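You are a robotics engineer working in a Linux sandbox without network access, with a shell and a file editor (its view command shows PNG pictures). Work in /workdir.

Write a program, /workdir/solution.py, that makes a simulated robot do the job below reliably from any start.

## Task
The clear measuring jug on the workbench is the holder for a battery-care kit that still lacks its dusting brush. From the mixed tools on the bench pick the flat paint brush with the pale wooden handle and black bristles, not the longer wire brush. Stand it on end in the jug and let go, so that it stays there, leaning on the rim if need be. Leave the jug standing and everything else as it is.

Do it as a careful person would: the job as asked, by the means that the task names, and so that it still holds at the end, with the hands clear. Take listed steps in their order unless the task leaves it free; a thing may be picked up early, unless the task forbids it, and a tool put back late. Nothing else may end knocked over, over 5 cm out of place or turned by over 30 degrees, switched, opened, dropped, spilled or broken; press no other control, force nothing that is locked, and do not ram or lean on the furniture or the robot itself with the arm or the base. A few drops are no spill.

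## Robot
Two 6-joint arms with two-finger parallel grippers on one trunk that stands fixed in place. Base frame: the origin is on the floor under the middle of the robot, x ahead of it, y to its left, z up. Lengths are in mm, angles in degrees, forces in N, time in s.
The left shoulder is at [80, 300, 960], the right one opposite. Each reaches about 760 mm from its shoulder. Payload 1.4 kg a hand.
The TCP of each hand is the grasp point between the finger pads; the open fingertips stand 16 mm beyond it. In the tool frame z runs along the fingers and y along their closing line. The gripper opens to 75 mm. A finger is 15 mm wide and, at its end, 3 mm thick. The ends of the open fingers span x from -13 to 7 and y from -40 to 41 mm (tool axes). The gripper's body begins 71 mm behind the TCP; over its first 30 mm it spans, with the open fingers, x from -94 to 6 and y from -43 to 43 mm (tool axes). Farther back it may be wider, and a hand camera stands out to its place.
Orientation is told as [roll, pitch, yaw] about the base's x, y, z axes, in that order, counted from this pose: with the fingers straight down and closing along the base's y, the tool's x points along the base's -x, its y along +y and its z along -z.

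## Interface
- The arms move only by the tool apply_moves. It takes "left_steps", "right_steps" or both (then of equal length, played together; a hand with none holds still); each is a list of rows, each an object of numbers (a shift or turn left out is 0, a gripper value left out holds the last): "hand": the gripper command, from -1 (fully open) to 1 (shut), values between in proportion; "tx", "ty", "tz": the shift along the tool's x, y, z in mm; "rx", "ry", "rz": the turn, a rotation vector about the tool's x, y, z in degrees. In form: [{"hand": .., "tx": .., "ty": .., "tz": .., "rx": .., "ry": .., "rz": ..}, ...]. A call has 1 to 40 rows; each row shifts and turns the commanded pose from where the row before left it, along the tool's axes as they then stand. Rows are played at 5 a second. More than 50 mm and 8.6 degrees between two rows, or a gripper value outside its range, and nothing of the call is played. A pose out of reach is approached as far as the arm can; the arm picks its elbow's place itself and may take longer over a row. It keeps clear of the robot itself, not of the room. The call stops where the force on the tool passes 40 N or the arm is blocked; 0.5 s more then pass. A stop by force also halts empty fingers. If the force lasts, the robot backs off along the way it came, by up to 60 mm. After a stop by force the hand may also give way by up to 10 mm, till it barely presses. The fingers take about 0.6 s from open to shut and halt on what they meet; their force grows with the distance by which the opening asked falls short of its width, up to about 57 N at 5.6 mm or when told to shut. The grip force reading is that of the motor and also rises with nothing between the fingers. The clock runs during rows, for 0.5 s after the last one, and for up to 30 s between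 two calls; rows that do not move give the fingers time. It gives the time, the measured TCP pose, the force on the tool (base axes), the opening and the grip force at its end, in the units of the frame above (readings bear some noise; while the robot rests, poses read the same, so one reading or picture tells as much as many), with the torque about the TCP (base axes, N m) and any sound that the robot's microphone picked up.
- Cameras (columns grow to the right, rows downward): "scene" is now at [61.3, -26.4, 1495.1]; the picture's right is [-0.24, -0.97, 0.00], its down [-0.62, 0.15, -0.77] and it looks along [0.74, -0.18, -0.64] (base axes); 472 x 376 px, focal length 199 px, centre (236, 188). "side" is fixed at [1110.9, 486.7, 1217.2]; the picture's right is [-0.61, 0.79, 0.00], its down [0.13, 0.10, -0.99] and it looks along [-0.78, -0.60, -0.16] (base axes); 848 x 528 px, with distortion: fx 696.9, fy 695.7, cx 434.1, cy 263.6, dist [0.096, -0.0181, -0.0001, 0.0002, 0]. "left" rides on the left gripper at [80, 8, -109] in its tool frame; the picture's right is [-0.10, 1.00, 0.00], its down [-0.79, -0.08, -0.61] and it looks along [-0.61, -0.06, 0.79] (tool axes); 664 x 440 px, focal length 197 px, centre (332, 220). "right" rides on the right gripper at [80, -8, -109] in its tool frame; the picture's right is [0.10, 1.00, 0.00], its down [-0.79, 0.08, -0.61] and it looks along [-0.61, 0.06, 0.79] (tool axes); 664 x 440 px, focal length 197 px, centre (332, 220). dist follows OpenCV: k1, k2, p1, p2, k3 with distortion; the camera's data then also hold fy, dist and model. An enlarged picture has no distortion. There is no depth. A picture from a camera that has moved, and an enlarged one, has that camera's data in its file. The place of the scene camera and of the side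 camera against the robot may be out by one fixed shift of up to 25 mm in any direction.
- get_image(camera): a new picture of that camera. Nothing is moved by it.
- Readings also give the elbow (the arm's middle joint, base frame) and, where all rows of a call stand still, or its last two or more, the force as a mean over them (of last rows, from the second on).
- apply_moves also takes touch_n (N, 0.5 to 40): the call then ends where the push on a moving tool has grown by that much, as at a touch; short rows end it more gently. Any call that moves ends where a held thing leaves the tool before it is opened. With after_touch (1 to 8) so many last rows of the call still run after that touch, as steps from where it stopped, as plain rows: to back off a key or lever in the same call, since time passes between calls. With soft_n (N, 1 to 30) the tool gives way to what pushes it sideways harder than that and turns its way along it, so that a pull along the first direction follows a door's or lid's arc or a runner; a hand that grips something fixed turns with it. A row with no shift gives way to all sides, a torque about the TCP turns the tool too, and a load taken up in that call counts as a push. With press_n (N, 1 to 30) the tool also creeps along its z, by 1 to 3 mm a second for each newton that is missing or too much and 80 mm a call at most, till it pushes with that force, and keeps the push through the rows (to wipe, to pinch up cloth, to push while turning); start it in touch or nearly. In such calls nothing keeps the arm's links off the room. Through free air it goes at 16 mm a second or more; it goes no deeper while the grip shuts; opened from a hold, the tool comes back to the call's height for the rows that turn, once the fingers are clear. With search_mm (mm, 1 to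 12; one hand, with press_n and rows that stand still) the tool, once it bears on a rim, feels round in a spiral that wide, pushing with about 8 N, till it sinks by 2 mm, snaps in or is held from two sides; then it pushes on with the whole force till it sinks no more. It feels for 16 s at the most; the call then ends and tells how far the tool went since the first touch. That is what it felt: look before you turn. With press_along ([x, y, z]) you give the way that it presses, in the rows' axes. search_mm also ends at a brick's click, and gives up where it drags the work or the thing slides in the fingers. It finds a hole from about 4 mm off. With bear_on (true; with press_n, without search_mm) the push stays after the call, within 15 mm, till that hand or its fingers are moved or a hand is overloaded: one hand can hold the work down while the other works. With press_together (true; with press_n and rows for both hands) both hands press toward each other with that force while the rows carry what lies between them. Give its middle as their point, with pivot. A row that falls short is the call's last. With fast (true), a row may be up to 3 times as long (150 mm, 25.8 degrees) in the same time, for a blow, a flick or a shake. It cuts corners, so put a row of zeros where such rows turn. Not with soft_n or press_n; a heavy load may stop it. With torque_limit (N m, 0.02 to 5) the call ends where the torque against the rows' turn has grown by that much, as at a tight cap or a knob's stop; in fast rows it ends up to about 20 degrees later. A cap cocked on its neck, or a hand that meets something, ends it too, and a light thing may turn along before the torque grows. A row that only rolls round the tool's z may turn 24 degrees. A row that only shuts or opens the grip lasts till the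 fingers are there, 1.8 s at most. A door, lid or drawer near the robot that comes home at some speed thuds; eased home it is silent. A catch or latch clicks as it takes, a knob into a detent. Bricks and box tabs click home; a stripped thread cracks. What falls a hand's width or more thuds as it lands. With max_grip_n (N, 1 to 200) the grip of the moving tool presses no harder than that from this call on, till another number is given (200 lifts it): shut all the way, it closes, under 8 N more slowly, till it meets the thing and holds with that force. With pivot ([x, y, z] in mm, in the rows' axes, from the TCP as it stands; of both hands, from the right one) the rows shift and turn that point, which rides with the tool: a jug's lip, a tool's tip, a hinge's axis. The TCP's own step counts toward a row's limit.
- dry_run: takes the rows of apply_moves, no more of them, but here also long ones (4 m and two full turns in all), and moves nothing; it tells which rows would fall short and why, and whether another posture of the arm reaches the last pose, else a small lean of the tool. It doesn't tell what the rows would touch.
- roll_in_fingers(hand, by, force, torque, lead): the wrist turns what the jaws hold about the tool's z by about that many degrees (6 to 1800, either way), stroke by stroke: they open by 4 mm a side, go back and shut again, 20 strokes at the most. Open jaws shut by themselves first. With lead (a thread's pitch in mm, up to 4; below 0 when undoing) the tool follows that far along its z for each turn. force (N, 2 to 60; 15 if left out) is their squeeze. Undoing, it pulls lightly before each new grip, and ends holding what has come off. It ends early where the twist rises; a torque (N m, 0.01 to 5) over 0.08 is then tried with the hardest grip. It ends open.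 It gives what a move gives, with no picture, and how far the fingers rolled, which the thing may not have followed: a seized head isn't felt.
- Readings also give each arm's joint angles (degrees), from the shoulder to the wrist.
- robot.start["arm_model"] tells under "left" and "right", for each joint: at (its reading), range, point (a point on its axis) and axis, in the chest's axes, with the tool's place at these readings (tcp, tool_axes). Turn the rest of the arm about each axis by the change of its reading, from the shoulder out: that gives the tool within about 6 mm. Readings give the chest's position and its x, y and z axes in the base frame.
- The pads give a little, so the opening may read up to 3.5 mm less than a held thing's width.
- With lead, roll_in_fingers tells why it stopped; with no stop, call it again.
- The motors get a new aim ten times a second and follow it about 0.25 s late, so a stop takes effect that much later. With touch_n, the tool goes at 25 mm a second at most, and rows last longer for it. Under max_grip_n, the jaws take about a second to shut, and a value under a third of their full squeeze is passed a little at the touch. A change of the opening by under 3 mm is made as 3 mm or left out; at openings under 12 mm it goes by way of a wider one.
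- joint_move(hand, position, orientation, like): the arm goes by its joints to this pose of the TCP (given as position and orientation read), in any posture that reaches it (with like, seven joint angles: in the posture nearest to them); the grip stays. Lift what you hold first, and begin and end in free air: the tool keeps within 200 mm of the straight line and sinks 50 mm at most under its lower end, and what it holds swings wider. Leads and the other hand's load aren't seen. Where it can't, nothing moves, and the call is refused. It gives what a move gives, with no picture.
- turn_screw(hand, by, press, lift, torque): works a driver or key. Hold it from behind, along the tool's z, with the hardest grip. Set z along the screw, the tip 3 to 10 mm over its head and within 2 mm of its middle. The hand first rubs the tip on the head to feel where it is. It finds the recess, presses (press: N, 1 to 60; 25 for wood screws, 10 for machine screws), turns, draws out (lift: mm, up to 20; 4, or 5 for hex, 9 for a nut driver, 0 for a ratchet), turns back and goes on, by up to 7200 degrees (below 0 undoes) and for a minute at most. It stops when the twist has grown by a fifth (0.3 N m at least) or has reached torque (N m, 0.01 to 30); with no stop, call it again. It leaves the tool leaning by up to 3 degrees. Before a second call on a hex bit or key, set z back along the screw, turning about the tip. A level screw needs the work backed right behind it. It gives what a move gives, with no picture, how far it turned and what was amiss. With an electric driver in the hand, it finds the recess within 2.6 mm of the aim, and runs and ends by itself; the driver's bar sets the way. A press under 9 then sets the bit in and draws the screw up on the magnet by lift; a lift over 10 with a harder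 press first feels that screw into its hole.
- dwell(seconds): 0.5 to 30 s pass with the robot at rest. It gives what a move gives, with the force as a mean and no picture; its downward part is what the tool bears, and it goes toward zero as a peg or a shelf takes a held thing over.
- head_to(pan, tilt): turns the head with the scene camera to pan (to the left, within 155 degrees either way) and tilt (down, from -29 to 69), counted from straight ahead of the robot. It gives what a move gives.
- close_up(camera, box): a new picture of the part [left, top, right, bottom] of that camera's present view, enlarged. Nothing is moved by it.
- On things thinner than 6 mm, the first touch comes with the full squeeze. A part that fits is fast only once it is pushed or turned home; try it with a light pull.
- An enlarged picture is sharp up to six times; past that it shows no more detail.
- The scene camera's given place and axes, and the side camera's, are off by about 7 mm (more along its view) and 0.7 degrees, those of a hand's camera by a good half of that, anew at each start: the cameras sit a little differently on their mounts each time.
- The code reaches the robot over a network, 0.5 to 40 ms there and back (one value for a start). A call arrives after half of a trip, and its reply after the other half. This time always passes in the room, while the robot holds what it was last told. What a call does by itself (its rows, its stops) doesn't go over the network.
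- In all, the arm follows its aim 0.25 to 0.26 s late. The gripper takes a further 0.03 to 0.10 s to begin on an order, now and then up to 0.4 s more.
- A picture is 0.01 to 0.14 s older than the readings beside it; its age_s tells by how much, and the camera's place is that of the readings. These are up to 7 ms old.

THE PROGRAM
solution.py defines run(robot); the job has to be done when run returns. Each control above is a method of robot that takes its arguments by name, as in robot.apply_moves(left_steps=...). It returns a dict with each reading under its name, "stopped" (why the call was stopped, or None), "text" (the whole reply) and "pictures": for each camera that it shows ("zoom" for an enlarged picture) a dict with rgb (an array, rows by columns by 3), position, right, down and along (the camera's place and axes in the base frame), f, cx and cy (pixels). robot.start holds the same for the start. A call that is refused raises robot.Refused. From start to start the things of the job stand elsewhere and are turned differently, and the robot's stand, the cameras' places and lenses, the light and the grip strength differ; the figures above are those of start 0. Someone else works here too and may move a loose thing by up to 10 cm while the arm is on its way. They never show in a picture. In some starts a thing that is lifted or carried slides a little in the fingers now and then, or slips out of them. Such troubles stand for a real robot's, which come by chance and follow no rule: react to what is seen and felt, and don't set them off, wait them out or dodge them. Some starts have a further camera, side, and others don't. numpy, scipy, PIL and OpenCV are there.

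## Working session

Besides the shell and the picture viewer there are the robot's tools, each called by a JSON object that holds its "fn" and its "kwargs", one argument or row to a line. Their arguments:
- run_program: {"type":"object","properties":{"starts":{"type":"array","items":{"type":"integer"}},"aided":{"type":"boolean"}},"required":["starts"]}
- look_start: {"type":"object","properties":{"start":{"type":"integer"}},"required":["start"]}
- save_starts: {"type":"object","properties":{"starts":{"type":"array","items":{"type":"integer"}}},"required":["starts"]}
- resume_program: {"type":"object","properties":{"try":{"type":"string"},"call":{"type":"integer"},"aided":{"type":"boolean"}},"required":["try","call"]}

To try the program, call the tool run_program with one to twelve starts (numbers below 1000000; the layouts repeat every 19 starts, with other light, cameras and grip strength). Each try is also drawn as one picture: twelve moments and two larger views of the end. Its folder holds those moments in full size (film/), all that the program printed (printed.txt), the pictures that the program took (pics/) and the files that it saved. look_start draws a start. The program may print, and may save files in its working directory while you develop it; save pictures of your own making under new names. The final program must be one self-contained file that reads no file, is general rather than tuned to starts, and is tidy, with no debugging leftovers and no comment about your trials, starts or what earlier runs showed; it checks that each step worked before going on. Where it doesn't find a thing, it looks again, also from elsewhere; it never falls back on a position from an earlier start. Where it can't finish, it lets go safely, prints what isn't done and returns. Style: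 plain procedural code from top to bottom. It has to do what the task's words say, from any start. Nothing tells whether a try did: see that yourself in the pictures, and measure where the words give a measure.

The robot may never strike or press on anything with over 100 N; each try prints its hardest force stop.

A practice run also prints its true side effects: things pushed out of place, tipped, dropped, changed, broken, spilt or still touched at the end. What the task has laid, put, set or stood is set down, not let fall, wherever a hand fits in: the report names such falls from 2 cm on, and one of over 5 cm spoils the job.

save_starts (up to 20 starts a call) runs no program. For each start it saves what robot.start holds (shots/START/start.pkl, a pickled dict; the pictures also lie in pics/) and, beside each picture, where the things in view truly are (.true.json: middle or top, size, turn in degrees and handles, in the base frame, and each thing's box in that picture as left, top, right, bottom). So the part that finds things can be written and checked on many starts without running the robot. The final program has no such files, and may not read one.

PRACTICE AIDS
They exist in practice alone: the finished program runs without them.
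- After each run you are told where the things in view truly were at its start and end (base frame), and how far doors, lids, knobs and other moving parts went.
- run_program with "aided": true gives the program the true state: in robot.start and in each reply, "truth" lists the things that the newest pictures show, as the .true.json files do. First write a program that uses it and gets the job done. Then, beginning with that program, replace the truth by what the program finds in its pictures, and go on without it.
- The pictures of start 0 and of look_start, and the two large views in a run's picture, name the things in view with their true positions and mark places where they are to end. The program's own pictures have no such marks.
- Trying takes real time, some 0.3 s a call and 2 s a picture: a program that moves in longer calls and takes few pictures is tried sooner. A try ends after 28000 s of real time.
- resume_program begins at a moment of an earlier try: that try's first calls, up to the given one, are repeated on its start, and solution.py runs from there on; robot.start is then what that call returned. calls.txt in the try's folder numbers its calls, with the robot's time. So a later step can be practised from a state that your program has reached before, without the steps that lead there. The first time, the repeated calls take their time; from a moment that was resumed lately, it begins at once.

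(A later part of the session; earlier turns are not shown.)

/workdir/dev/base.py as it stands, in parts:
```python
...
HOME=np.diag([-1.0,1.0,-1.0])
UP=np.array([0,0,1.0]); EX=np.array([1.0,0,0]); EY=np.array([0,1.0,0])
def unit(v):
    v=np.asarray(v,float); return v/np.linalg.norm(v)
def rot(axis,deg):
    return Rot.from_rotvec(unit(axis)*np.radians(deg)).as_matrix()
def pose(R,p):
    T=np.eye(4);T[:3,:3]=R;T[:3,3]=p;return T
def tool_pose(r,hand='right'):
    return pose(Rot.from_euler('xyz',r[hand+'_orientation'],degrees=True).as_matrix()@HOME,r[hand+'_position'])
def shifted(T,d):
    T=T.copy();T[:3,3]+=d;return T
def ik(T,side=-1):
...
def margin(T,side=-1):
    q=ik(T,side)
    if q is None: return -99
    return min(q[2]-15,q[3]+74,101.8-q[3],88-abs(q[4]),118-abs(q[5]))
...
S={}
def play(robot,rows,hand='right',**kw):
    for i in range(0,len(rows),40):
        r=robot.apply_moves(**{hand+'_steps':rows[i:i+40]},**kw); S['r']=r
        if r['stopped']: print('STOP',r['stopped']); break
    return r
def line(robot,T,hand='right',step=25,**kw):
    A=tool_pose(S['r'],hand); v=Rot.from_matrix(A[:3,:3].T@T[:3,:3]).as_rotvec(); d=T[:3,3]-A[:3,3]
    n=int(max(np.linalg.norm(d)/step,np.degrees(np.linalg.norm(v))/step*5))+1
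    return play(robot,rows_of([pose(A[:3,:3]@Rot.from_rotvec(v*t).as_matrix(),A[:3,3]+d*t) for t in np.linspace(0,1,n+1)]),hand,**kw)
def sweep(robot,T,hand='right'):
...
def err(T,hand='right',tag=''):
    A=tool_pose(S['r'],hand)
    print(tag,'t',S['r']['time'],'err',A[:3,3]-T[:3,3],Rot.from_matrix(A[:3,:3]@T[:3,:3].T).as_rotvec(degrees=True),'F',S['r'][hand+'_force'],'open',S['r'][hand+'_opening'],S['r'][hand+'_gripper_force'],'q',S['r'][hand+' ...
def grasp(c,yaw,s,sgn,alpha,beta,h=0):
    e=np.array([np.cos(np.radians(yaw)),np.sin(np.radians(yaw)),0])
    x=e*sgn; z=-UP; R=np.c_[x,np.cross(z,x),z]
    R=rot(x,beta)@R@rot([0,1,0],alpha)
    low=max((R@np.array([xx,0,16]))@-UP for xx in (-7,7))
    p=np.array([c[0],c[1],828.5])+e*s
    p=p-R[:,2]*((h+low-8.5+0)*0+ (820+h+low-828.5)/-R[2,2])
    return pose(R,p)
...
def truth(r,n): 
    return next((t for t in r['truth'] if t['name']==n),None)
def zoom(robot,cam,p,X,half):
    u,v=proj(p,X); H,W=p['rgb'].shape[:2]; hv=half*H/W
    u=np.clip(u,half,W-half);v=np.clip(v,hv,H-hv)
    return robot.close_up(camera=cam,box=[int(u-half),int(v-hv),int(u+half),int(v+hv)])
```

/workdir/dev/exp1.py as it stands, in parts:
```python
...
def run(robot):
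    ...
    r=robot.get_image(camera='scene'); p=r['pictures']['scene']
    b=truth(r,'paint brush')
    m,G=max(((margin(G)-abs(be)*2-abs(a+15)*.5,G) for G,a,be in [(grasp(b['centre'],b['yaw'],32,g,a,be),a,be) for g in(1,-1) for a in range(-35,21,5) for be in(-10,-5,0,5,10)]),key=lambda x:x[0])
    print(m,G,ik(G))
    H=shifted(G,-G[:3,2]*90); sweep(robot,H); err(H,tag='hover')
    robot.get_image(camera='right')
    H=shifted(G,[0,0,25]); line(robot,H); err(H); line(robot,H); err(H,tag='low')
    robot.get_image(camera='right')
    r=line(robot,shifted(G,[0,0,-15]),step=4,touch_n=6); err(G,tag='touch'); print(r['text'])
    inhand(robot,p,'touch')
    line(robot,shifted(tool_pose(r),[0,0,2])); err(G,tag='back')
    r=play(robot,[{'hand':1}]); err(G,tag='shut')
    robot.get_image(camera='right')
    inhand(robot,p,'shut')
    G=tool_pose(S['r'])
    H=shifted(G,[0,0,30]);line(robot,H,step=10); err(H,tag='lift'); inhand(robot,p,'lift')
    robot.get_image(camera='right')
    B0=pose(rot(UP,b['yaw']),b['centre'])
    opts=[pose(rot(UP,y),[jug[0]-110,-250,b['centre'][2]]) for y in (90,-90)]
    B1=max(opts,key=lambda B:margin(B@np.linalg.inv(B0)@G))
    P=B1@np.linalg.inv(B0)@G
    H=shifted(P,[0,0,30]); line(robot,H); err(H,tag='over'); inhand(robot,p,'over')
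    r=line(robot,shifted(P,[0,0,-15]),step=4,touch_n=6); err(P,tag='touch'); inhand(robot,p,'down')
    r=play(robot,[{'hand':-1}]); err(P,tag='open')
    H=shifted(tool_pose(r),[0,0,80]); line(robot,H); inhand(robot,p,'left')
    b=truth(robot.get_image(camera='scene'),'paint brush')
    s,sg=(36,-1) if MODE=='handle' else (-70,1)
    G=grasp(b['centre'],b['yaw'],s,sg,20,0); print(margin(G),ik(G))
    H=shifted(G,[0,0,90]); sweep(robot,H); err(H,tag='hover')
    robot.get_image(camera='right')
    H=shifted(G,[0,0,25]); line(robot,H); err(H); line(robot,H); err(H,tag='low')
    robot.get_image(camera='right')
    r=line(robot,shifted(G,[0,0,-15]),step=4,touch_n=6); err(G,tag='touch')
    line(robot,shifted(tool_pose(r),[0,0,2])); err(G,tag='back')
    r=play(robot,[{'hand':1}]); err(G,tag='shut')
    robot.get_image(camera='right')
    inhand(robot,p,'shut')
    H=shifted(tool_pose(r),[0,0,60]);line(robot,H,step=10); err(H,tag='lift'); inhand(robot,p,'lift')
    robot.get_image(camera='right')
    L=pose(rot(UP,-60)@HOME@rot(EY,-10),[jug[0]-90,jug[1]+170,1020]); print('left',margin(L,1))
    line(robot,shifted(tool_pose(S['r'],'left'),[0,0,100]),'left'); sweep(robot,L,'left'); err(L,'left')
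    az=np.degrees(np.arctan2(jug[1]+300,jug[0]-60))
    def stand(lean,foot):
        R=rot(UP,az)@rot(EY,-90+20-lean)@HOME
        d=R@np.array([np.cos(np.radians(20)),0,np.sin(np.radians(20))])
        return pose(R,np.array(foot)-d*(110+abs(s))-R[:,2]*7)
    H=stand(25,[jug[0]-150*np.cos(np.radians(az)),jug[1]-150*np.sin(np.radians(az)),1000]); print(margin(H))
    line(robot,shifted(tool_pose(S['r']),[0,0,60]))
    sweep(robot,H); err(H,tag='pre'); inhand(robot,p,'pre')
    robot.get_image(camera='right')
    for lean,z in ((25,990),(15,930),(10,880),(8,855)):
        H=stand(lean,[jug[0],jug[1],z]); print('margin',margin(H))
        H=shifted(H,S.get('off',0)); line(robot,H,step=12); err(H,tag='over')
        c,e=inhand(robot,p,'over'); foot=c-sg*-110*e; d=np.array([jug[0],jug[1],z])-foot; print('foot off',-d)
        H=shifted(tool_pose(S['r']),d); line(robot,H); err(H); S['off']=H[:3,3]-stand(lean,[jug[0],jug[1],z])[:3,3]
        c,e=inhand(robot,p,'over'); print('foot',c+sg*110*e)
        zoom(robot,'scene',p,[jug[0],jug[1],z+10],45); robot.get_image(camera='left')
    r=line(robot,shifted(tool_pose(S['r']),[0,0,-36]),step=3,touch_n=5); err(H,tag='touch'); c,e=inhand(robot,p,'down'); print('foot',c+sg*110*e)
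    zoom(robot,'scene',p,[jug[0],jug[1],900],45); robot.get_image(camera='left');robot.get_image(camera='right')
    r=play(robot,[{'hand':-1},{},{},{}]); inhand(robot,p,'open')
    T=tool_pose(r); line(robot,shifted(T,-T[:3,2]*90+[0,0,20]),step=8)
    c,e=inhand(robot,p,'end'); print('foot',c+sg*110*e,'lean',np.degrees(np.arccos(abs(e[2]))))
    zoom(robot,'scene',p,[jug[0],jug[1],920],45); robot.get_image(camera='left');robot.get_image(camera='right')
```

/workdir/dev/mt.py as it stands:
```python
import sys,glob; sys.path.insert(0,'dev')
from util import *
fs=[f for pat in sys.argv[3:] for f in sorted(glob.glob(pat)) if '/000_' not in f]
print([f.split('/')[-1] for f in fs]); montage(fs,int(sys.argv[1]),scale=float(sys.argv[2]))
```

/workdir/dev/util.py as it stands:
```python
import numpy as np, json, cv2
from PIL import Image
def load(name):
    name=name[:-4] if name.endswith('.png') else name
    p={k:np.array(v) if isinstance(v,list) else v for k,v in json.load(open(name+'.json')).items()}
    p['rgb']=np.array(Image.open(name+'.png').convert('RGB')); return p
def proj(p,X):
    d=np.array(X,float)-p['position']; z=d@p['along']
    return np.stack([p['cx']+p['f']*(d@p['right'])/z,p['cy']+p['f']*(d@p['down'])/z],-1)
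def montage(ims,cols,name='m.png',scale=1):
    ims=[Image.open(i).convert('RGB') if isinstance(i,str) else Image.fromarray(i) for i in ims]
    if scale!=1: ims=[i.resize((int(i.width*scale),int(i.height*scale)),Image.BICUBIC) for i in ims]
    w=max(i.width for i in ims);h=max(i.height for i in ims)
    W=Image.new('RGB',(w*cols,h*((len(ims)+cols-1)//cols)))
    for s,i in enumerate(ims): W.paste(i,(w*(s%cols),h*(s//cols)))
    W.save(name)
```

```bash
cd /workdir; cut -c1-150 $(ls -d runs/* | tail -1)/printed.txt
```

```text
G [ 500.  -273.2  837.4] [-9.1 43.  63.2 73.2 19.7 80.4]
hover 8.6 [498.9, -274.0, 870.5] [0.2, 20.0, -90.0] [0.7, 1.2, 2.8] 
step 9.3 [499.2, -274.0, 867.4] [0.1, 20.0, -90.0] [-0.5, 0.7, 1.6] 
step 10.0 [499.0, -273.6, 863.7] [0.1, 20.0, -90.0] [-2.8, 0.8, 1.5] 
step 10.7 [499.3, -272.5, 861.6] [0.3, 20.0, -89.8] [3.9, -0.8, 1.5] 
step 11.4 [499.0, -274.0, 858.2] [0.1, 20.0, -90.0] [2.1, 0.2, 2.1] 
step 12.2 [499.9, -274.1, 856.5] [0.3, 20.0, -90.0] [0.7, 0.8, 1.7] 
step 12.9 [499.4, -273.9, 852.9] [0.2, 20.0, -90.0] [-1.1, 1.8, 1.6] 
step 13.6 [499.1, -273.8, 848.6] [0.1, 20.0, -90.0] [0.6, -0.5, 1.4] 
step 14.3 [499.2, -273.7, 846.0] [0.1, 20.0, -90.0] [-0.4, -0.3, 1.9] 
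step 15.0 [499.0, -273.7, 844.1] [0.1, 20.0, -90.0] [-0.4, -0.3, 1.2] 
step 15.7 [499.6, -274.0, 840.9] [0.2, 20.0, -90.0] [-0.4, 0.4, 1.7] 
step 16.4 [499.4, -273.8, 838.8] [0.2, 20.0, -90.0] [0.7, -0.1, 2.4] 
step 17.2 [499.7, -273.9, 838.5] [0.3, 20.1, -90.0] [-0.7, 0.1, 3.0] 
step 17.9 [499.9, -273.5, 838.3] [0.3, 20.2, -90.0] [1.0, -0.3, 3.6] 
step 18.6 [500.0, -273.4, 838.0] [0.4, 20.4, -90.0] [-0.2, -0.9, 4.7] 
step 19.3 [499.9, -273.1, 837.7] [0.5, 20.8, -90.0] [-0.7, -0.4, 6.6] 
step 20.0 [499.7, -273.6, 837.2] [0.5, 21.2, -90.1] [-5.8, 1.5, 6.6] 
step 20.7 [499.6, -272.6, 837.4] [0.6, 21.5, -89.9] [-2.3, -0.6, 6.5] 
step 21.5 [499.7, -272.2, 837.1] [0.6, 21.5, -89.9] [-2.4, -1.7, 7.8] 
step 22.2 [499.9, -272.2, 836.6] [0.7, 22.1, -90.1] [-0.6, -2.5, 10.0] 
step 22.9 [499.8, -272.5, 836.1] [0.9, 22.5, -90.0] [-1.1, -2.5, 10.0] 
step 23.6 [499.7, -272.5, 835.9] [0.9, 22.6, -90.0] [-1.9, -2.8, 10.7] 
step 24.3 [499.6, -272.8, 835.5] [0.9, 23.0, -90.0] [-5.0, -1.8, 11.2] 
up 25.0 [499.6, -272.7, 835.7] [0.9, 23.0, -90.0] [-4.5, -3.3, 11.2] 
up 25.8 [499.6, -272.7, 836.0] [0.9, 23.0, -90.0] [-1.0, -2.7, 9.8] 
up 26.5 [499.5, -272.7, 836.2] [0.9, 23.0, -90.0] [-5.6, -2.5, 8.4] 
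up 27.2 [499.4, -272.9, 836.5] [0.9, 23.0, -90.0] [-5.6, -2.1, 7.6] 
up 27.9 [499.4, -272.9, 836.7] [0.9, 23.0, -90.0] [-1.6, -3.0, 5.7] 
up 28.6 [499.4, -272.9, 836.9] [0.9, 23.0, -90.0] [-2.2, -2.1, 6.7] 
up 29.3 [499.3, -272.5, 837.2] [0.8, 23.0, -90.1] [-2.7, -2.5, 4.8] 
up 30.0 [499.2, -272.3, 837.6] [0.7, 22.7, -90.2] [-3.8, -1.7, 3.1] 
up 30.7 [499.0, -272.3, 838.0] [0.6, 22.5, -90.2] [-4.3, -1.7, 1.9] 
up 31.5 [498.9, -272.2, 838.4] [0.5, 22.4, -90.2] [-0.3, -1.7, 1.6] 
up 32.2 [498.7, -271.8, 838.7] [0.3, 22.2, -90.3] [-1.6, -1.0, 1.8] 
up 32.9 [498.4, -272.0, 839.1] [0.2, 22.1, -90.3] [1.7, -0.6, 0.3] 
hover 34.5 [502.0, -274.3, 864.6] [0.4, 19.0, -90.1] [0.2, 1.1, -0.9] 
press1 36.6 [503.7, -273.9, 856.6] [1.4, 18.8, -89.6] [1.6, -1.4, 1.9] 
press1 38.7 [504.3, -274.0, 842.5] [1.8, 18.8, -89.5] [0.7, -0.1, 1.2] 
press1 40.9 [505.3, -273.7, 837.7] [2.0, 19.0, -89.5] [1.8, -0.3, 3.7] 
head pan, tilt: [-13.8, 40.0]
hover 42.7 [501.3, -273.0, 867.0] [0.1, 20.0, -89.8] [1.0, -0.7, -1.6] 
press3 44.8 [504.5, -273.9, 853.8] [1.7, 19.8, -89.3] [-0.3, -0.9, 1.3] 
press3 46.9 [504.9, -272.8, 837.5] [1.8, 20.3, -89.2] [2.4, -0.5, 3.4] 
press3 49.0 [504.9, -272.2, 837.2] [2.0, 20.8, -89.2] [1.7, -1.4, 5.5] 
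head pan, tilt: [-13.8, 40.0]
hover 50.8 [501.8, -273.8, 866.7] [0.2, 19.8, -89.9] [5.4, -2.0, -0.7] 
touch14 54.2 [503.4, -274.1, 836.8] [1.8, 20.2, -89.6] [-0.6, -2.1, 7.2] 
G [ 564.9 -400.   837.4] [-12.3  48.   68.7  39.9   6.1 -10.7]
hover 63.5 [569.4, -404.9, 883.6] [-1.0, -31.9, 0.6] [6.2, -0.7, 0.7] 
step 64.2 [568.8, -404.7, 881.4] [-1.0, -31.8, 0.6] [-0.2, 0.4, 1.9] 
step 65.0 [568.0, -404.4, 877.3] [-0.9, -31.8, 0.5] [-0.1, 0.2, 1.5] 
step 65.7 [568.6, -404.4, 874.2] [-1.0, -31.8, 0.6] [-0.9, 0.3, 1.5] 
step 66.4 [569.0, -404.7, 871.2] [-1.0, -31.8, 0.6] [-0.3, 0.6, 1.8] 
step 67.1 [568.6, -404.5, 868.8] [-1.0, -31.8, 0.6] [0.9, 0.3, 1.2] 
step 67.8 [569.0, -404.6, 865.3] [-0.9, -31.8, 0.5] [0.4, -0.1, 1.4] 
step 68.5 [568.7, -404.6, 862.1] [-1.0, -31.8, 0.5] [-0.7, 0.4, 3.1] 
step 69.2 [568.4, -404.6, 860.3] [-1.0, -31.9, 0.6] [0.0, 0.2, 1.6] 
step 69.9 [568.9, -404.7, 856.8] [-0.9, -31.7, 0.5] [-0.6, -0.1, 1.8] 
step 70.7 [568.5, -404.8, 854.1] [-0.9, -31.8, 0.5] [0.7, 0.3, 1.9] 
step 71.4 [568.2, -404.5, 851.2] [-1.0, -31.8, 0.5] [-0.2, -0.5, 1.8] 
step 72.1 [568.4, -404.6, 847.6] [-0.9, -31.7, 0.5] [-0.9, -0.2, 2.4] 
step 72.8 [567.7, -404.5, 844.3] [-0.9, -31.6, 0.5] [-4.3, 2.0, 0.9] 
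step 73.5 [568.7, -404.9, 843.7] [-1.0, -31.9, 0.5] [0.2, -0.1, 2.8] 
step 74.2 [568.7, -404.8, 843.6] [-1.0, -31.9, 0.5] [1.3, 0.0, 3.5] 
step 74.9 [568.8, -404.9, 843.2] [-0.9, -31.9, 0.5] [0.9, -0.3, 5.8] 
step 75.7 [568.7, -405.2, 842.5] [-0.5, -32.1, 0.4] [0.9, 0.3, 6.3] 
step 76.4 [569.1, -404.2, 842.2] [-0.2, -32.2, 0.4] [2.1, -0.9, 7.3] 
step 77.1 [569.2, -403.9, 841.8] [0.0, -32.3, 0.4] [1.6, -0.7, 8.7] 
step 77.8 [569.2, -403.6, 841.5] [0.0, -32.3, 0.4] [0.4, -0.5, 9.6] 
step 78.5 [569.3, -403.7, 841.1] [0.2, -32.4, 0.3] [-0.7, -0.7, 11.8] 
step 79.2 [569.2, -403.8, 841.0] [0.2, -32.5, 0.3] [-0.1, -1.2, 11.7] 
up 79.9 [569.1, -403.7, 841.3] [0.2, -32.5, 0.3] [-0.5, -0.3, 11.1] 
up 80.6 [569.2, -403.4, 841.6] [0.2, -32.5, 0.4] [-0.3, -0.2, 9.7] 
up 81.4 [569.1, -403.6, 841.8] [0.2, -32.5, 0.4] [-0.3, 0.4, 9.0] 
up 82.1 [569.0, -403.7, 841.9] [0.2, -32.5, 0.3] [-3.7, 0.6, 6.8] 
up 82.8 [569.1, -403.2, 842.2] [0.2, -32.5, 0.4] [-2.0, -0.1, 6.0] 
up 83.5 [569.1, -403.3, 842.5] [0.2, -32.5, 0.4] [-1.6, -0.7, 4.8] 
up 84.2 [569.0, -403.3, 842.6] [0.2, -32.5, 0.4] [-4.2, 0.7, 2.5] 
up 84.9 [569.1, -403.5, 843.0] [0.1, -32.5, 0.4] [-5.1, 1.1, 0.9] 
up 85.6 [569.0, -403.8, 843.2] [0.1, -32.4, 0.3] [-5.0, 0.4, 0.3] 
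up 86.3 [567.4, -404.2, 843.4] [-0.3, -32.0, 0.3] [-5.5, 0.4, -0.4] 
up 87.2 [566.8, -405.0, 844.9] [-0.2, -31.6, 0.2] [-9.2, 2.0, -0.8] 
up 87.9 [566.1, -404.6, 845.7] [-0.3, -31.4, 0.2] [-3.1, 0.2, -0.3] 
hover 89.5 [569.2, -400.9, 872.5] [-0.5, -30.8, 0.4] [6.7, -2.4, 0.5] 
press1 91.6 [570.1, -401.2, 858.1] [-0.7, -31.6, 0.5] [-0.8, -1.2, 2.2] 
press1 93.7 [570.4, -401.0, 843.2] [-0.7, -31.6, 0.5] [0.0, -0.3, 4.1] 
press1 95.8 [570.5, -401.0, 843.3] [-0.7, -31.7, 0.5] [1.2, -1.7, 4.3] 
head pan, tilt: [-13.8, 40.0]
hover 97.7 [567.0, -399.9, 866.6] [0.0, -29.9, -0.1] [9.2, -2.6, -0.2] 
press3 99.8 [570.5, -400.7, 857.3] [-0.4, -31.4, 0.1] [0.0, -0.2, 1.3] 
press3 101.9 [570.6, -401.0, 843.1] [-0.5, -31.6, 0.1] [0.6, -1.5, 4.9] 
press3 104.0 [570.7, -401.1, 842.8] [-0.4, -31.6, 0.1] [1.9, -0.5, 5.2] 
head pan, tilt: [-13.8, 40.0]
hover 105.6 [565.8, -400.1, 867.2] [-0.1, -29.8, 0.1] [-0.4, -0.3, -1.3] 
touch14 109.0 [571.9, -401.2, 842.0] [-0.4, -32.0, 0.2] [0.1, -1.6, 8.7] 
```

```bash
cd /workdir; cat >> dev/base.py <<'E'
def goto(robot,T,hand='right',step=25,tol=2.5):
    line(robot,T,hand,step)
    for i in range(3):
        if np.linalg.norm(tool_pose(S['r'],hand)[:3,3]-T[:3,3])<tol: break
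        line(robot,T,hand,step)
    return S['r']
def descend(robot,depth):
    T0=tool_pose(S['r']); zs=[T0[2,3]]
    while zs[-1]>zs[0]-depth:
        T=tool_pose(S['r']); d=(T0[:3,3]-T[:3,3])*.5; d[2]=-4
        r=line(robot,shifted(T,d)); zs.append(r['right_position'][2])
        if len(zs)>3 and zs[-3]-zs[-1]<2.5 and r['right_force'][2]>3: break
    print('descend',np.array(zs),r['right_force']); return r
E
python3 - <<'E'
s=open('dev/exp1.py').read()
s=s.replace("r=line(robot,shifted(G,[0,0,-15]),step=4,touch_n=6); err(G,tag='touch'); print(r['text'])","r=descend(robot,45); err(G,tag='touch')")
s=s.replace("r=line(robot,shifted(G,[0,0,-15]),step=4,touch_n=6)","r=descend(robot,45)").replace("r=line(robot,shifted(P,[0,0,-15]),step=4,touch_n=6)","r=descend(robot,60)")
s=s.replace("r=line(robot,shifted(tool_pose(S['r']),[0,0,-36]),step=3,touch_n=5)","r=descend(robot,45)")
s=s.replace("[0,0,2])","[0,0,5])").replace("H=shifted(G,[0,0,30]);line","H=shifted(G,[0,0,45]);line")
s=s.replace("pose(rot(UP,-60)@HOME@rot(EY,-10),[jug[0]-90,jug[1]+170,1020])","pose(rot(UP,-55)@rot(EY,-62)@HOME,[jug[0]-90,jug[1]+200,1060])")
s=s.replace("[jug[0]-110,-250,","[jug[0]-120,-250,")
s=s.replace("H=shifted(tool_pose(S['r']),d); line(robot,H)","H=shifted(tool_pose(S['r']),d); goto(robot,H)")
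open('dev/exp1.py','w').write(s)
E
(cat dev/base.py; echo "MODE='handle'"; cat dev/exp1.py) > solution.py; python3 -c "
from solution import *
print(ik(pose(rot(UP,-55)@rot(EY,-62)@HOME,[540,350,1060]),1))"
```

```text
[ 20.8  58.2  44.9  78.6 -58.9  61.7]
```

{"fn": "run_program", "kwargs": {
  "starts": [0],
  "aided": true
}}

```text
start 0: the program ran to its end; ended at 104 s after 138 calls; force stops 0; side effects: none; picture: runs/006_start0/film.png
truly, at the start (base frame, mm): paint brush middle [578.0, -195.0, 828.0], turned 169.0 degrees; measuring jug middle [630.0, 135.0, 892.0], turned -90.0 degrees; cross screwdriver middle [520.0, 220.0, 835.0], turned -90.0 degrees; insulating tape middle [660.0, 300.0, 829.0], turned -90.0 degrees; insulating tape middle [630.0, 150.0, 833.0], turned -90.0 degrees; right bench drawer middle [691.0, -337.0, 701.0], slid to 0.0 (shut 0.0, open 360.0); middle bench drawer middle [691.0, 230.0, 701.0], slid to 0.0 (shut 0.0, open 360.0); left red link clamp middle [765.0, 291.0, 827.0], turned -90.0 degrees; wing nut of the black inverter clamp middle [773.0, -299.0, 827.0], turned to 0.0 degrees (shut 0.0, open 180.0); right red link clamp middle [765.0, -211.0, 827.0], turned 90.0 degrees; wing nut of the right red link clamp middle [782.0, -241.0, 828.0], turned to -0.0 degrees (shut 0.0, open 180.0); black inverter clamp middle [790.0, -329.0, 827.0], turned -90.0 degrees; left black link clamp middle [835.0, 291.0, 827.0], turned -90.0 degrees
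truly, at the end (base frame, mm): paint brush middle [647.0, -263.0, 828.0], turned 169.0 degrees; measuring jug middle [630.0, 135.0, 892.0], turned -90.0 degrees; cross screwdriver middle [520.0, 220.0, 835.0], turned -90.0 degrees; insulating tape middle [660.0, 300.0, 829.0], turned -90.0 degrees; insulating tape middle [630.0, 150.0, 833.0], turned -90.0 degrees; left red link clamp middle [765.0, 291.0, 827.0], turned -90.0 degrees; wing nut of the left black link clamp middle [818.0, 320.0, 827.0], turned to 0.0 degrees (shut 0.0, open 180.0); left black link clamp middle [835.0, 291.0, 827.0], turned -90.0 degrees; multimeter middle [866.0, 415.0, 837.0], turned -90.0 degrees; middle bench drawer middle [691.0, 230.0, 701.0], slid to 0.0 (shut 0.0, open 360.0); red link cable middle [773.0, 40.0, 826.0]
truly, parts that move: right bench drawer slides from 0 (shut) to 360 (open) mm: 0 at the start, 0 to 0 on the way, 0 at the end; middle bench drawer slides from 0 (shut) to 360 (open) mm: 0 at the start, 0 to 0 on the way, 0 at the end; wing nut of the black inverter clamp turns from 0 (shut) to 180 (open) degrees: 0 at the start, 0 to 0 on the way, 0 at the end; wing nut of the right red link clamp turns from 0 (shut) to 180 (open) degrees: -0 at the start, -0 to -0 on the way, -0 at the end; wing nut of the right black link clamp turns from 0 (shut) to 180 (open) degrees: -0 at the start, -0 to -0 on the way, -0 at the end; multimeter dial turns from -50 (shut) to 50 (open) degrees: 0 at the start, 0 to 0 on the way, 0 at the end; wing nut of the left red link clamp turns from 0 (shut) to 180 (open) degrees: 0 at the start, 0 to 0 on the way, 0 at the end; wing nut of the left black link clamp turns from 0 (shut) to 180 (open) degrees: 0 at the start, 0 to 0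 on the way, 0 at the end
 83.9 err [ 113.3 -434.2  -77. ] [  9.  -11.1   0.2] F [1.3, 0.5, -2.6] open 0.0 43.2 q [52.5, 63.9, 0.0, 14.1, 7.5, 104.0, -0.9]
over brush [ 647. -263.  828.] 169.0 0 [820.0, 837.0] in tool [ 312.1 -473.5 -252.2] [ -2.6  44.  -36.6] tape [([630.0, 135.0, 892.0], -90.0, 0), ([660.0, 300.0, 829.0], -90.0, 0), ([630.0, 150.0, 833.0], -90.0, 0)]
foot off [ 124.7 -435.2  -52. ]
 t 86.8 err [ 120.9 -432.6  -52. ] [-0.1  0.  -0. ] F [2.3, 0.3, -3.2] open 0.0 42.3 q [53.1, 64.0, 0.0, 13.8, 7.8, 104.5, -1.0]
over brush [ 647. -263.  828.] 169.0 0 [820.0, 837.0] in tool [ 313.2 -477.5 -250.4] [ -2.6  44.  -36.6] tape [([630.0, 135.0, 892.0], -90.0, 0), ([660.0, 300.0, 829.0], -90.0, 0), ([630.0, 150.0, 833.0], -90.0, 0)]
foot [ 754.7 -285.2  828. ]
margin 33.105940656133406
over t 87.5 err [ 116.7 -435.4  -27.5] [ 10.3 -12.7   0.3] F [1.4, 0.3, -2.5] open 0.0 42.5 q [53.1, 64.2, 0.0, 13.6, 7.7, 104.5, -1.0]
over brush [ 647. -263.  828.] 169.0 0 [820.0, 837.0] in tool [ 312.4 -477.8 -252.4] [ -2.7  44.1 -36.5] tape [([630.0, 135.0, 892.0], -90.0, 0), ([660.0, 300.0, 829.0], -90.0, 0), ([630.0, 150.0, 833.0], -90.0, 0)]
foot off [ 124.7 -435.2  -27. ]
 t 90.4 err [ 119.3 -431.4  -24.3] [ 0.3 -0.3  0. ] F [0.6, -0.1, -2.0] open 0.0 42.4 q [53.7, 64.3, 0.0, 13.0, 7.7, 105.1, -1.1]
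over brush [ 647. -263.  828.] 169.0 0 [820.0, 837.0] in tool [ 312.9 -484.5 -252.9] [ -2.9  44.1 -36.5] tape [([630.0, 135.0, 892.0], -90.0, 0), ([660.0, 300.0, 829.0], -90.0, 0), ([630.0, 150.0, 833.0], -90.0, 0)]
foot [ 754.7 -285.2  828. ]
descend [1162.9 1168.5 1166.  1161.4 1141.9 1142.1 1139.3 1132.1 1129.8 1127.  1121.3 1118.8 1113.8] [5.9, 8.7, 3.4]
touch t 99.4 err [ 118.9 -431.1  -73.4] [ 0.3 -0.3 -0.1] F [5.9, 8.7, 3.4] open 0.0 42.9 q [53.8, 53.7, 0.0, 45.4, -14.0, 105.2, -1.1]
down brush [ 647. -263.  828.] 169.0 0 [820.0, 837.0] in tool [ 264.1 -485.2 -247.8] [ -2.9  44.  -36.6] tape [([630.0, 135.0, 892.0], -90.0, 0), ([660.0, 300.0, 829.0], -90.0, 0), ([630.0, 150.0, 833.0], -90.0, 0)]
foot [ 754.7 -285.2  828. ]
open brush [ 647. -263.  828.] 169.0 0 [820.0, 837.0] in tool [ 265.  -483.7 -249. ] [ -3.1  44.1 -36.5] tape [([630.0, 135.0, 892.0], -90.0, 0), ([660.0, 300.0, 829.0], -90.0, 0), ([630.0, 150.0, 833.0], -90.0, 0)]
end brush [ 647. -263.  828.] 169.0 0 [820.0, 837.0] in tool [ 284.8 -484.5 -159.2] [ -2.9  44.  -36.6] tape [([630.0, 135.0, 892.0], -90.0, 0), ([660.0, 300.0, 829.0], -90.0, 0), ([630.0, 150.0, 833.0], -90.0, 0)]
foot [ 754.7 -285.2  828. ] lean 90.0
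```

```bash
cd /workdir; R=runs/006_start0; cut -c1-130 $R/printed.txt | head -22; python3 dev/mt.py 3 .8 $R'/pics/0[0-2]*right.png' $R'/pics/*left.png'
```

```text
 t 1.4 err [-0.3  0.2 -5.3] [0.  0.8 0. ] F [0.0, -0.1, -2.1] open 74.9 0.1 q [-0.3, 25.1, 0.0, 78.7, 76.7, 90.4, -0.2]
 t 2.1 err [0.2 0.  1.3] [0. 0. 0.] F [0.3, -0.3, -0.8] open 74.9 0.2 q [-0.4, 24.3, 0.0, 78.1, 77.1, 90.4, -0.3]
 t 4.6 err [0.4 0.8 1.4] [0.  0.3 0.5] F [3.2, 0.0, 1.0] open 74.9 0.0 q [-24.9, 9.3, 0.0, 89.5, 61.5, 90.0, -0.3]
55.94174737510885 [[  -0.8    0.2    0.6  540.7]
 [   0.2    1.    -0.1 -187.7]
 [  -0.6    0.    -0.8  837.1]
 [   0.     0.     0.     1. ]] [ 16.4  54.2  80.9  31.4 -15.3  23. ]
hover t 9.5 err [ 2.  -2.8  9.3] [ 0.4 -1.1 -0.4] F [-0.7, -0.9, 1.7] open 74.9 0.0 q [19.4, 19.8, 0.0, 98.9, 29.1, 107.1, 25.9]
 t 10.8 err [-3.4  0.3 -2.4] [-0.5 -0.  -0.2] F [-8.4, -1.7, 0.7] open 74.9 0.0 q [16.7, 33.4, 0.0, 92.8, 22.1, 106.0, 23.2]
low t 11.5 err [1.8 2.  0.2] [-0.2 -0.6 -0.1] F [-4.0, -1.1, -0.5] open 74.9 0.1 q [16.6, 33.9, 0.0, 91.6, 22.1, 105.7, 23.1]
descend [862.3 859.2 857.  855.4 851.  846.1 845.2 845. ] [0.2, 0.6, 4.9]
touch t 16.5 err [2.6 1.8 7.9] [ 0.  -0.8 -0.1] F [0.2, 0.6, 4.9] open 74.9 0.0 q [16.6, 35.4, 0.0, 93.6, 18.3, 105.7, 23.1]
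touch brush [ 613. -268.  828.] 172.0 0 [820.0, 837.0] in tool [-58.4 -67.2  62.9] [ 46.4  -3.1 -33.5] tape [([630.0, 135.0, 892.0
back t 17.2 err [2.4 1.2 8.1] [ 0.  -0.8 -0.1] F [-5.3, -1.7, 2.2] open 74.9 0.1 q [16.5, 35.3, 0.0, 93.6, 18.4, 105.6, 23.1]
shut t 18.4 err [2.4 4.1 6.9] [ 0.5 -0.9  0.4] F [4.6, 2.0, 1.6] open 0.0 32.3 q [16.6, 35.4, 0.0, 93.9, 17.9, 105.1, 23.0]
shut brush [ 613. -268.  828.] 172.0 0 [820.0, 837.0] in tool [-59.5 -70.2  61.6] [ 46.4  -2.6 -33.5] tape [([630.0, 135.0, 892.0]
lift t 19.9 err [ -4.   -1.8 -15.3] [-0.5  1.7 -0.1] F [-3.8, -0.8, -2.0] open 0.0 32.4 q [16.5, 33.1, 0.0, 89.5, 26.3, 105.1, 23.
lift brush [ 613. -268.  828.] 172.0 0 [820.0, 837.0] in tool [-47.  -67.3  87.4] [ 47.3  -2.7 -32.2] tape [([630.0, 135.0, 892.0]
over t 24.6 err [ 1.7  0.2 10.1] [-0.2 -1.1 -0. ] F [-8.3, 2.9, -0.5] open 0.0 32.4 q [-6.0, 44.2, 0.0, 66.6, 73.4, 54.6, -97.9]
over brush [ 613. -268.  828.] 172.0 0 [820.0, 837.0] in tool [  18.9 -105.4   56.6] [-7.1 56.7  4.5] tape [([630.0, 135.0, 892.0]
descend [884.1 881.5 879.8 874.8 871.3 865.1 863.2 859.1 856.5 851.8 848.1 845.8 844.2 843.8] [-0.3, 0.8, 4.5]
touch t 33.9 err [ 0.9  0.5 -0.2] [-0.1 -1.3  0.1] F [-0.3, 0.8, 4.5] open 0.0 32.7 q [-6.0, 45.7, 0.0, 73.1, 65.0, 54.5, -97.9]
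['008_right.png', '012_right.png', '024_right.png', '028_right.png', '100_left.png', '110_left.png', '119_left.png', '129_left.png', '146_left.png', '154_left.png']
```

View /workdir/m.png

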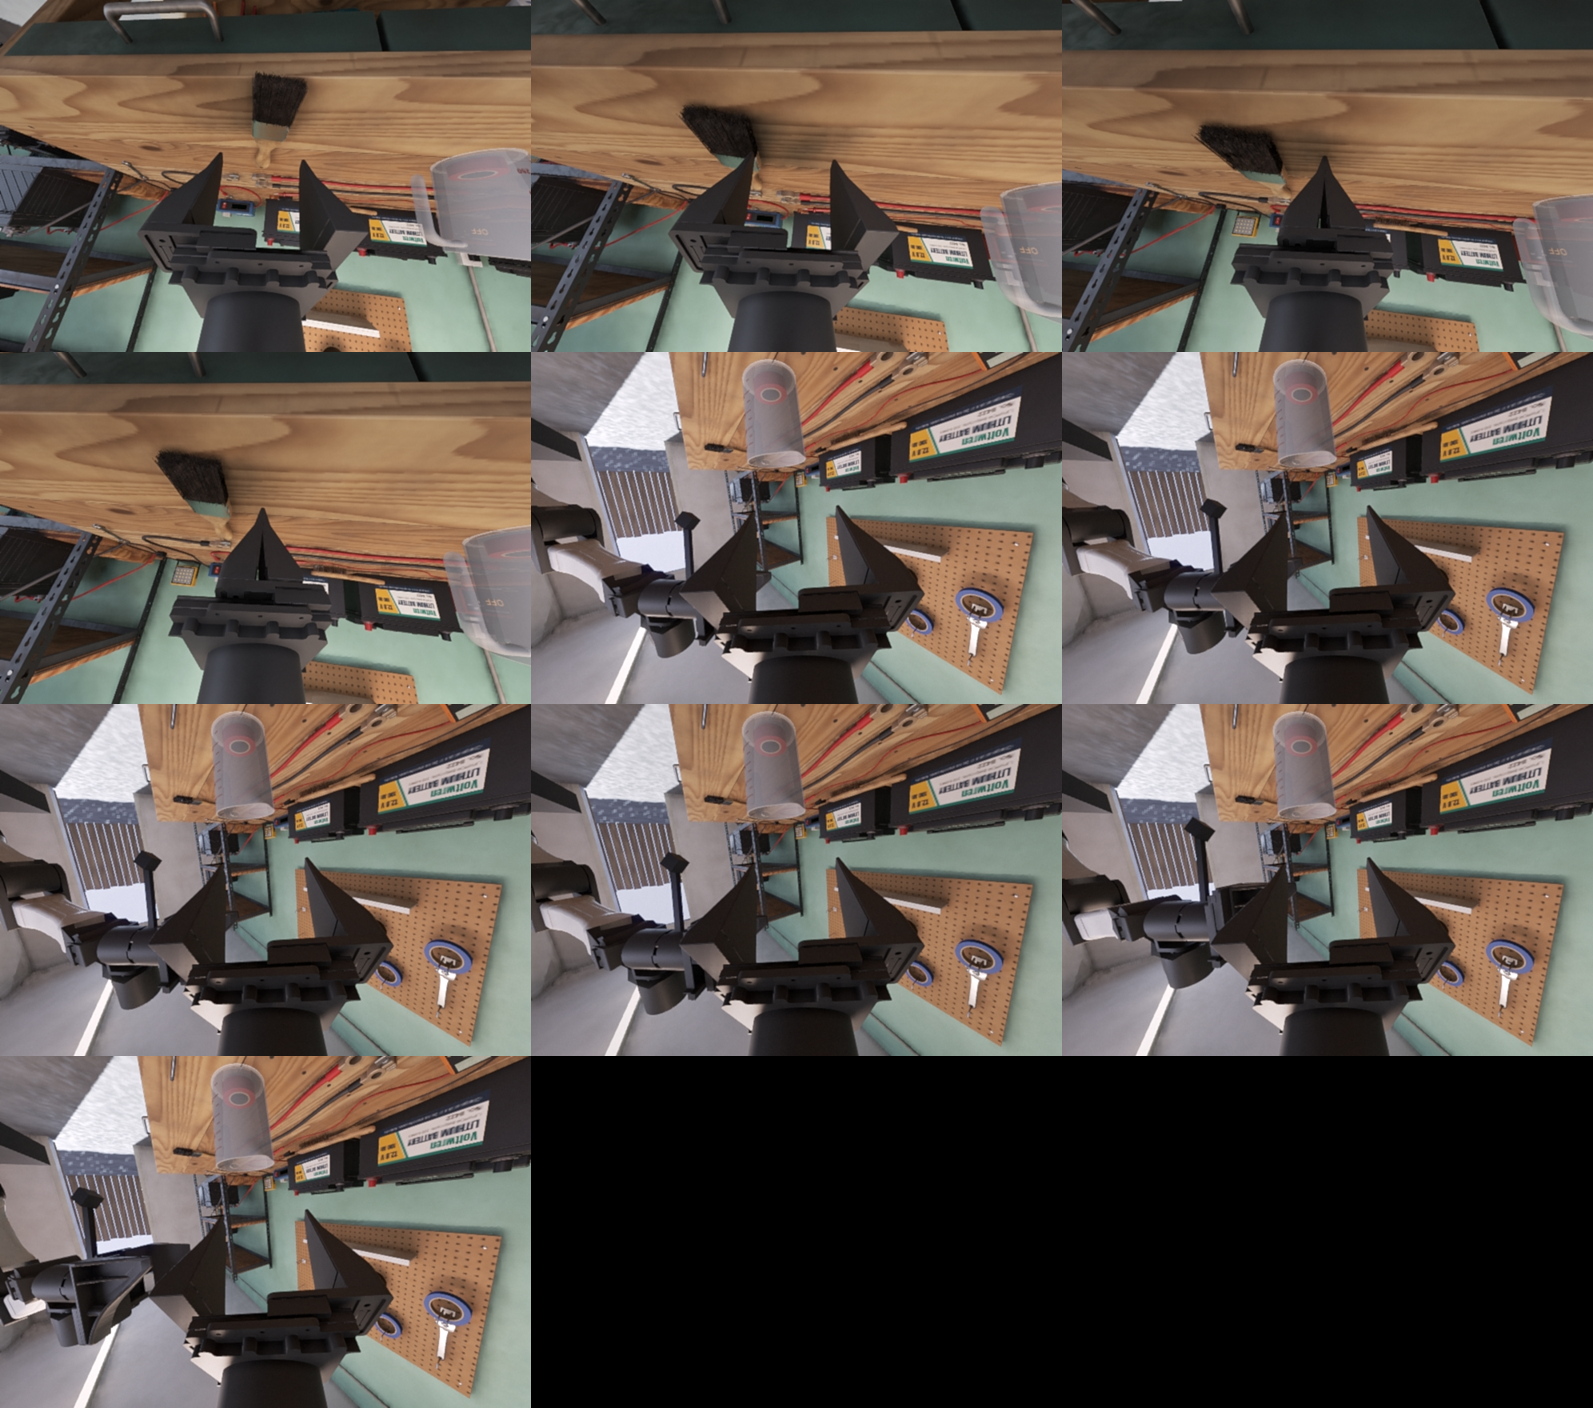

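```bash
cd /workdir; cat > dev/exp3.py <<'E'
def inhand(robot,p,tag):
    T=tool_pose(S['r'])
    z=zoom(robot,'scene',p,T[:3,3],60); b=truth(z,'paint brush')
    c=np.array(b['centre']);e=unit(c-np.array(b['handles'][0]))
    print(tag,'brush',c,b['yaw'],b['tilt'],b['foot_top_z'],'in tool',T[:3,:3].T@(c-T[:3,3]),(T[:3,:3].T@e*57.3),S['r']['right_opening'],[(t['centre'],t['yaw'],t['tilt']) for t in z['truth'] if 'tape' in t['name'] and t['centre'][2]>830 or 'jug' in t['name']])
    return c,e
def pick(robot,p,plan):
    for k in range(4):
        b=truth(zoom(robot,'scene',p,[560,-200,820],90),'paint brush'); G=plan(b)
        sweep(robot,shifted(G,[0,0,80])); robot.get_image(camera='right')
        goto(robot,shifted(G,[0,0,25])); r=robot.get_image(camera='right')
        if np.linalg.norm(np.array(truth(r,'paint brush')['centre'])-b['centre'])<5:
            descend(robot,45); r=play(robot,[{'hand':1}])
            if r['right_opening']>10: break
            play(robot,[{'hand':-1}])
        line(robot,shifted(G,[0,0,80]))
    inhand(robot,p,'shut'); G=tool_pose(S['r'])
    line(robot,shifted(G,[0,0,55]),step=10); inhand(robot,p,'lift'); robot.get_image(camera='right')
    return b,G
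def run(robot):
    S['r']=robot.start
    jug=np.array(truth(robot.start,'measuring jug')['centre'])+[0,15,0]
    line(robot,shifted(tool_pose(S['r']),[0,0,80]))
    robot.head_to(pan=-3,tilt=50)
    r=robot.get_image(camera='scene'); p=r['pictures']['scene']
    b,G=pick(robot,p,lambda b:max(((margin(G)-abs(be)*2-abs(a+15)*.5,G) for G,a,be in [(grasp(b['centre'],b['yaw'],32,g,a,be),a,be) for g in(1,-1) for a in range(-35,21,5) for be in(-10,-5,0,5,10)]),key=lambda x:x[0])[1])
    B0=pose(rot(UP,b['yaw']),b['centre'])
    opts=[pose(rot(UP,y),[jug[0]-120,-270,b['centre'][2]]) for y in (90,-90)]
    B1=max(opts,key=lambda B:margin(B@np.linalg.inv(B0)@G))
    P=B1@np.linalg.inv(B0)@G
    goto(robot,shifted(P,[0,0,25])); descend(robot,60); inhand(robot,p,'down')
    r=play(robot,[{'hand':-1}]); line(robot,shifted(tool_pose(r),[0,0,80]))
    s,sg=(42,-1) if MODE=='handle' else (-70,1)
    pick(robot,p,lambda b:grasp(b['centre'],b['yaw'],s,sg,20,0))
    L=pose(rot(UP,-55)@rot(EY,-55)@HOME,[jug[0]-90,jug[1]+200,1040])
    line(robot,shifted(tool_pose(S['r'],'left'),[0,0,100]),'left'); sweep(robot,L,'left')
    az=np.degrees(np.arctan2(jug[1]+300,jug[0]-60))
    def stand(lean,foot):
        R=rot(UP,az)@rot(EY,-90+20-lean)@HOME
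        d=R@np.array([np.cos(np.radians(20)),0,np.sin(np.radians(20))])
        return pose(R,np.array(foot)-d*(110+abs(s))-R[:,2]*7)
    H=stand(25,[jug[0]-150*np.cos(np.radians(az)),jug[1]-150*np.sin(np.radians(az)),1000])
    line(robot,shifted(tool_pose(S['r']),[0,0,60]))
    sweep(robot,H); inhand(robot,p,'pre')
    robot.get_image(camera='right')
    for lean,z in ((25,990),(15,930),(10,880),(8,860)):
        H=stand(lean,[jug[0],jug[1],z])
        H=shifted(H,S.get('off',0)); line(robot,H,step=12)
        c,e=inhand(robot,p,'over'); foot=c+sg*110*e; d=np.array([jug[0],jug[1],z])-foot; print('foot off',-d)
        if np.linalg.norm(d)>60: return
        H=shifted(tool_pose(S['r']),d); goto(robot,H); S['off']=H[:3,3]-stand(lean,[jug[0],jug[1],z])[:3,3]
        zoom(robot,'scene',p,[jug[0],jug[1],z+10],45); robot.get_image(camera='left')
    descend(robot,45); c,e=inhand(robot,p,'down'); print('foot',c+sg*110*e)
    zoom(robot,'scene',p,[jug[0],jug[1],900],45); robot.get_image(camera='left');robot.get_image(camera='right')
    r=play(robot,[{'hand':-1},{},{},{}]); inhand(robot,p,'open')
    T=tool_pose(r); line(robot,shifted(T,-T[:3,2]*90+[0,0,20]),step=8)
    c,e=inhand(robot,p,'end'); print('foot',c+sg*110*e,'lean',np.degrees(np.arccos(abs(e[2]))))
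    zoom(robot,'scene',p,[jug[0],jug[1],920],45); robot.get_image(camera='left');robot.get_image(camera='right')
E
(cat dev/base.py; echo "MODE='handle'"; cat dev/exp3.py) > solution.py
```

```text
(no output)
```

{"fn": "run_program", "kwargs": {
  "starts": [0],
  "aided": true
}}

```text
start 0: the program ran to its end; ended at 102 s after 115 calls; force stops 0; side effects: measuring jug was pushed out of place; paint brush is still touched; picture: runs/007_start0/film.png
truly, at the start (base frame, mm): paint brush middle [578.0, -195.0, 828.0], turned 169.0 degrees; measuring jug middle [630.0, 135.0, 892.0], turned -90.0 degrees; cross screwdriver middle [520.0, 220.0, 835.0], turned -90.0 degrees; insulating tape middle [660.0, 300.0, 829.0], turned -90.0 degrees; insulating tape middle [630.0, 150.0, 833.0], turned -90.0 degrees; right bench drawer middle [691.0, -337.0, 701.0], slid to 0.0 (shut 0.0, open 360.0); middle bench drawer middle [691.0, 230.0, 701.0], slid to 0.0 (shut 0.0, open 360.0); left red link clamp middle [765.0, 291.0, 827.0], turned -90.0 degrees; wing nut of the black inverter clamp middle [773.0, -299.0, 827.0], turned to 0.0 degrees (shut 0.0, open 180.0); right red link clamp middle [765.0, -211.0, 827.0], turned 90.0 degrees; wing nut of the right red link clamp middle [782.0, -241.0, 828.0], turned to -0.0 degrees (shut 0.0, open 180.0); black inverter clamp middle [790.0, -329.0, 827.0], turned -90.0 degrees; left black link clamp middle [835.0, 291.0, 827.0], turned -90.0 degrees
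truly, at the end (base frame, mm): paint brush middle [557.0, 101.0, 921.0], turned -142.0 degrees; measuring jug middle [592.0, 112.0, 902.0], turned -86.0 degrees; insulating tape middle [617.0, 147.0, 858.0], turned -86.0 degrees; cross screwdriver middle [520.0, 220.0, 835.0], turned -90.0 degrees; insulating tape middle [660.0, 300.0, 829.0], turned -90.0 degrees; red link cable middle [773.0, 40.0, 826.0]; wing nut of the left red link clamp middle [748.0, 320.0, 827.0], turned to 0.0 degrees (shut 0.0, open 180.0); left red link clamp middle [765.0, 291.0, 827.0], turned -90.0 degrees; black link cable middle [843.0, 40.0, 826.0]; middle bench drawer middle [691.0, 230.0, 701.0], slid to 0.0 (shut 0.0, open 360.0); multimeter dial middle [835.0, 415.0, 861.0], turned to 0.0 degrees (shut -50.0, open 50.0); wing nut of the left black link clamp middle [818.0, 320.0, 827.0], turned to 0.0 degrees (shut 0.0, open 180.0); left black link clamp middle [835.0, 291.0, 827.0], turned -90.0 degrees; multimeter middle [866.0, 415.0, 837.0], turned -90.0 degrees; right red link clamp middle [765.0, -211.0, 827.0], turned 90.0 degrees; wing nut of the right red link clamp middle [782.0, -241.0, 828.0], turned to -0.0 degrees (shut 0.0, open 180.0)
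truly, parts that move: right bench drawer slides from 0 (shut) to 360 (open) mm: 0 at the start, 0 to 0 on the way, 0 at the end; middle bench drawer slides from 0 (shut) to 360 (open) mm: 0 at the start, 0 to 0 on the way, 0 at the end; wing nut of the black inverter clamp turns from 0 (shut) to 180 (open) degrees: 0 at the start, 0 to 0 on the way, 0 at the end; wing nut of the right red link clamp turns from 0 (shut) to 180 (open) degrees: -0 at the start, -0 to -0 on the way, -0 at the end; wing nut of the right black link clamp turns from 0 (shut) to 180 (open) degrees: -0 at the start, -0 to -0 on the way, -0 at the end; multimeter dial turns from -50 (shut) to 50 (open) degrees: 0 at the start, 0 to 0 on the way, 0 at the end; wing nut of the left black link clamp turns from 0 (shut) to 180 (open) degrees: 0 at the start, 0 to 0 on the way, 0 at the end; wing nut of the left red link clamp turns from 0 (shut) to 180 (open) degrees: 0 at the start, 0 to 0 on the way, 0 at the end
2.0], -90.0, 0), ([630.0, 150.0, 833.0], -90.0, 0)]
descend [867.9 865.9 862.9 858.  854.9 850.2 846.7 842.  840.6 840.3] [5.8, -1.4, 5.0]
down brush [ 506. -266.  832.] -89.0 5 [817.0, 847.0] in tool [-27.9  -0.4  30.2] [ 47.6   0.5 -31.9] 50.5 [([630.0, 135.0, 892.0], -90.0, 0), ([630.0, 150.0, 833.0], -90.0, 0)]
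descend [861.2 857.1 852.7 848.9 844.6 839.9 838.1 837.8] [-0.4, -0.3, 3.2]
shut brush [ 509. -264.  828.] -88.0 0 [820.0, 837.0] in tool [40.6 -1.  24.7] [-53.8   2.1 -19.6] 50.2 [([630.0, 135.0, 892.0], -90.0, 0), ([630.0, 150.0, 833.0], -90.0, 0)]
lift brush [ 502. -265.  859.] -88.0 3 [849.0, 869.0] in tool [39.  -0.8 25.7] [-53.5   1.1 -20.6] 50.2 [([630.0, 135.0, 892.0], -90.0, 0), ([630.0, 150.0, 833.0], -90.0, 0)]
pre brush [ 485.   28. 1077.] -145.0 109 [969.0, 1184.0] in tool [56.  -8.2 27.2] [-54.7   1.3 -17.1] 50.2 [([630.0, 135.0, 892.0], -90.0, 0), ([630.0, 150.0, 833.0], -90.0, 0)]
over brush [ 601.  118. 1087.] -147.0 114 [982.0, 1193.0] in tool [58.8 -7.  26.9] [-54.5   1.6 -17.7] 50.2 [([630.0, 135.0, 892.0], -90.0, 0), ([630.0, 150.0, 833.0], -90.0, 0)]
foot off [ 8.9 -6.1 -3. ]
over brush [ 600.  130. 1049.] -151.0 103 [939.0, 1159.0] in tool [57.  -8.2 28.6] [-54.6   1.6 -17.2] 50.2 [([630.0, 135.0, 892.0], -90.0, 0), ([630.0, 150.0, 833.0], -90.0, 0)]
foot off [-7.6 -6.2 12.2]
over brush [614. 141. 994.] -158.0 98 [883.0, 1105.0] in tool [56.6 -8.4 29.1] [-54.7   2.7 -16.9] 50.2 [([630.0, 135.0, 892.0], -90.0, 0), ([630.0, 150.0, 833.0], -90.0, 0)]
foot off [-0.7 -3.9  5.2]
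over brush [617. 147. 972.] -163.0 96 [860.0, 1083.0] in tool [56.4 -9.6 28.5] [-54.5   1.8 -17.6] 50.2 [([630.0, 135.0, 892.0], -90.0, 0), ([630.0, 150.0, 833.0], -90.0, 0)]
foot off [-1.1  2.1  2.8]
descend [1030.8 1024.1 1021.8 1020.3 1017.3 1012.1 1008.7 1005.9  999.   997.6  996.1  994.4  994.2  993.6  993.3  992.7  992.2  991.6  991.   990.6] [2.2, 3.1, 3.1]
down brush [622. 151. 932.] -152.0 102 [822.0, 1043.0] in tool [56.3 -7.5 28.1] [-54.6   1.9 -17.4] 50.2 [([630.0, 135.0, 892.0], -90.0, 0), ([634.0, 157.0, 833.0], -91.0, 0)]
foot [642.8 163.1 824.7]
open brush [604. 137. 927.] -146.0 114 [823.0, 1032.0] in tool [64.  -5.9  5.9] [-49.7   1.7 -28.4] 74.9 [([627.0, 136.0, 894.0], -91.0, 1), ([633.0, 157.0, 835.0], -92.0, 1)]
end brush [557. 101. 921.] -142.0 144 [849.0, 993.0] in tool [56.  -5.1 44.7] [-22.9   1.  -52.5] 74.9 [([592.0, 112.0, 902.0], -86.0, 32), ([617.0, 147.0, 858.0], -86.0, 32)]
foot [628.7 155.6 857.9] lean 54.97963138126582
```

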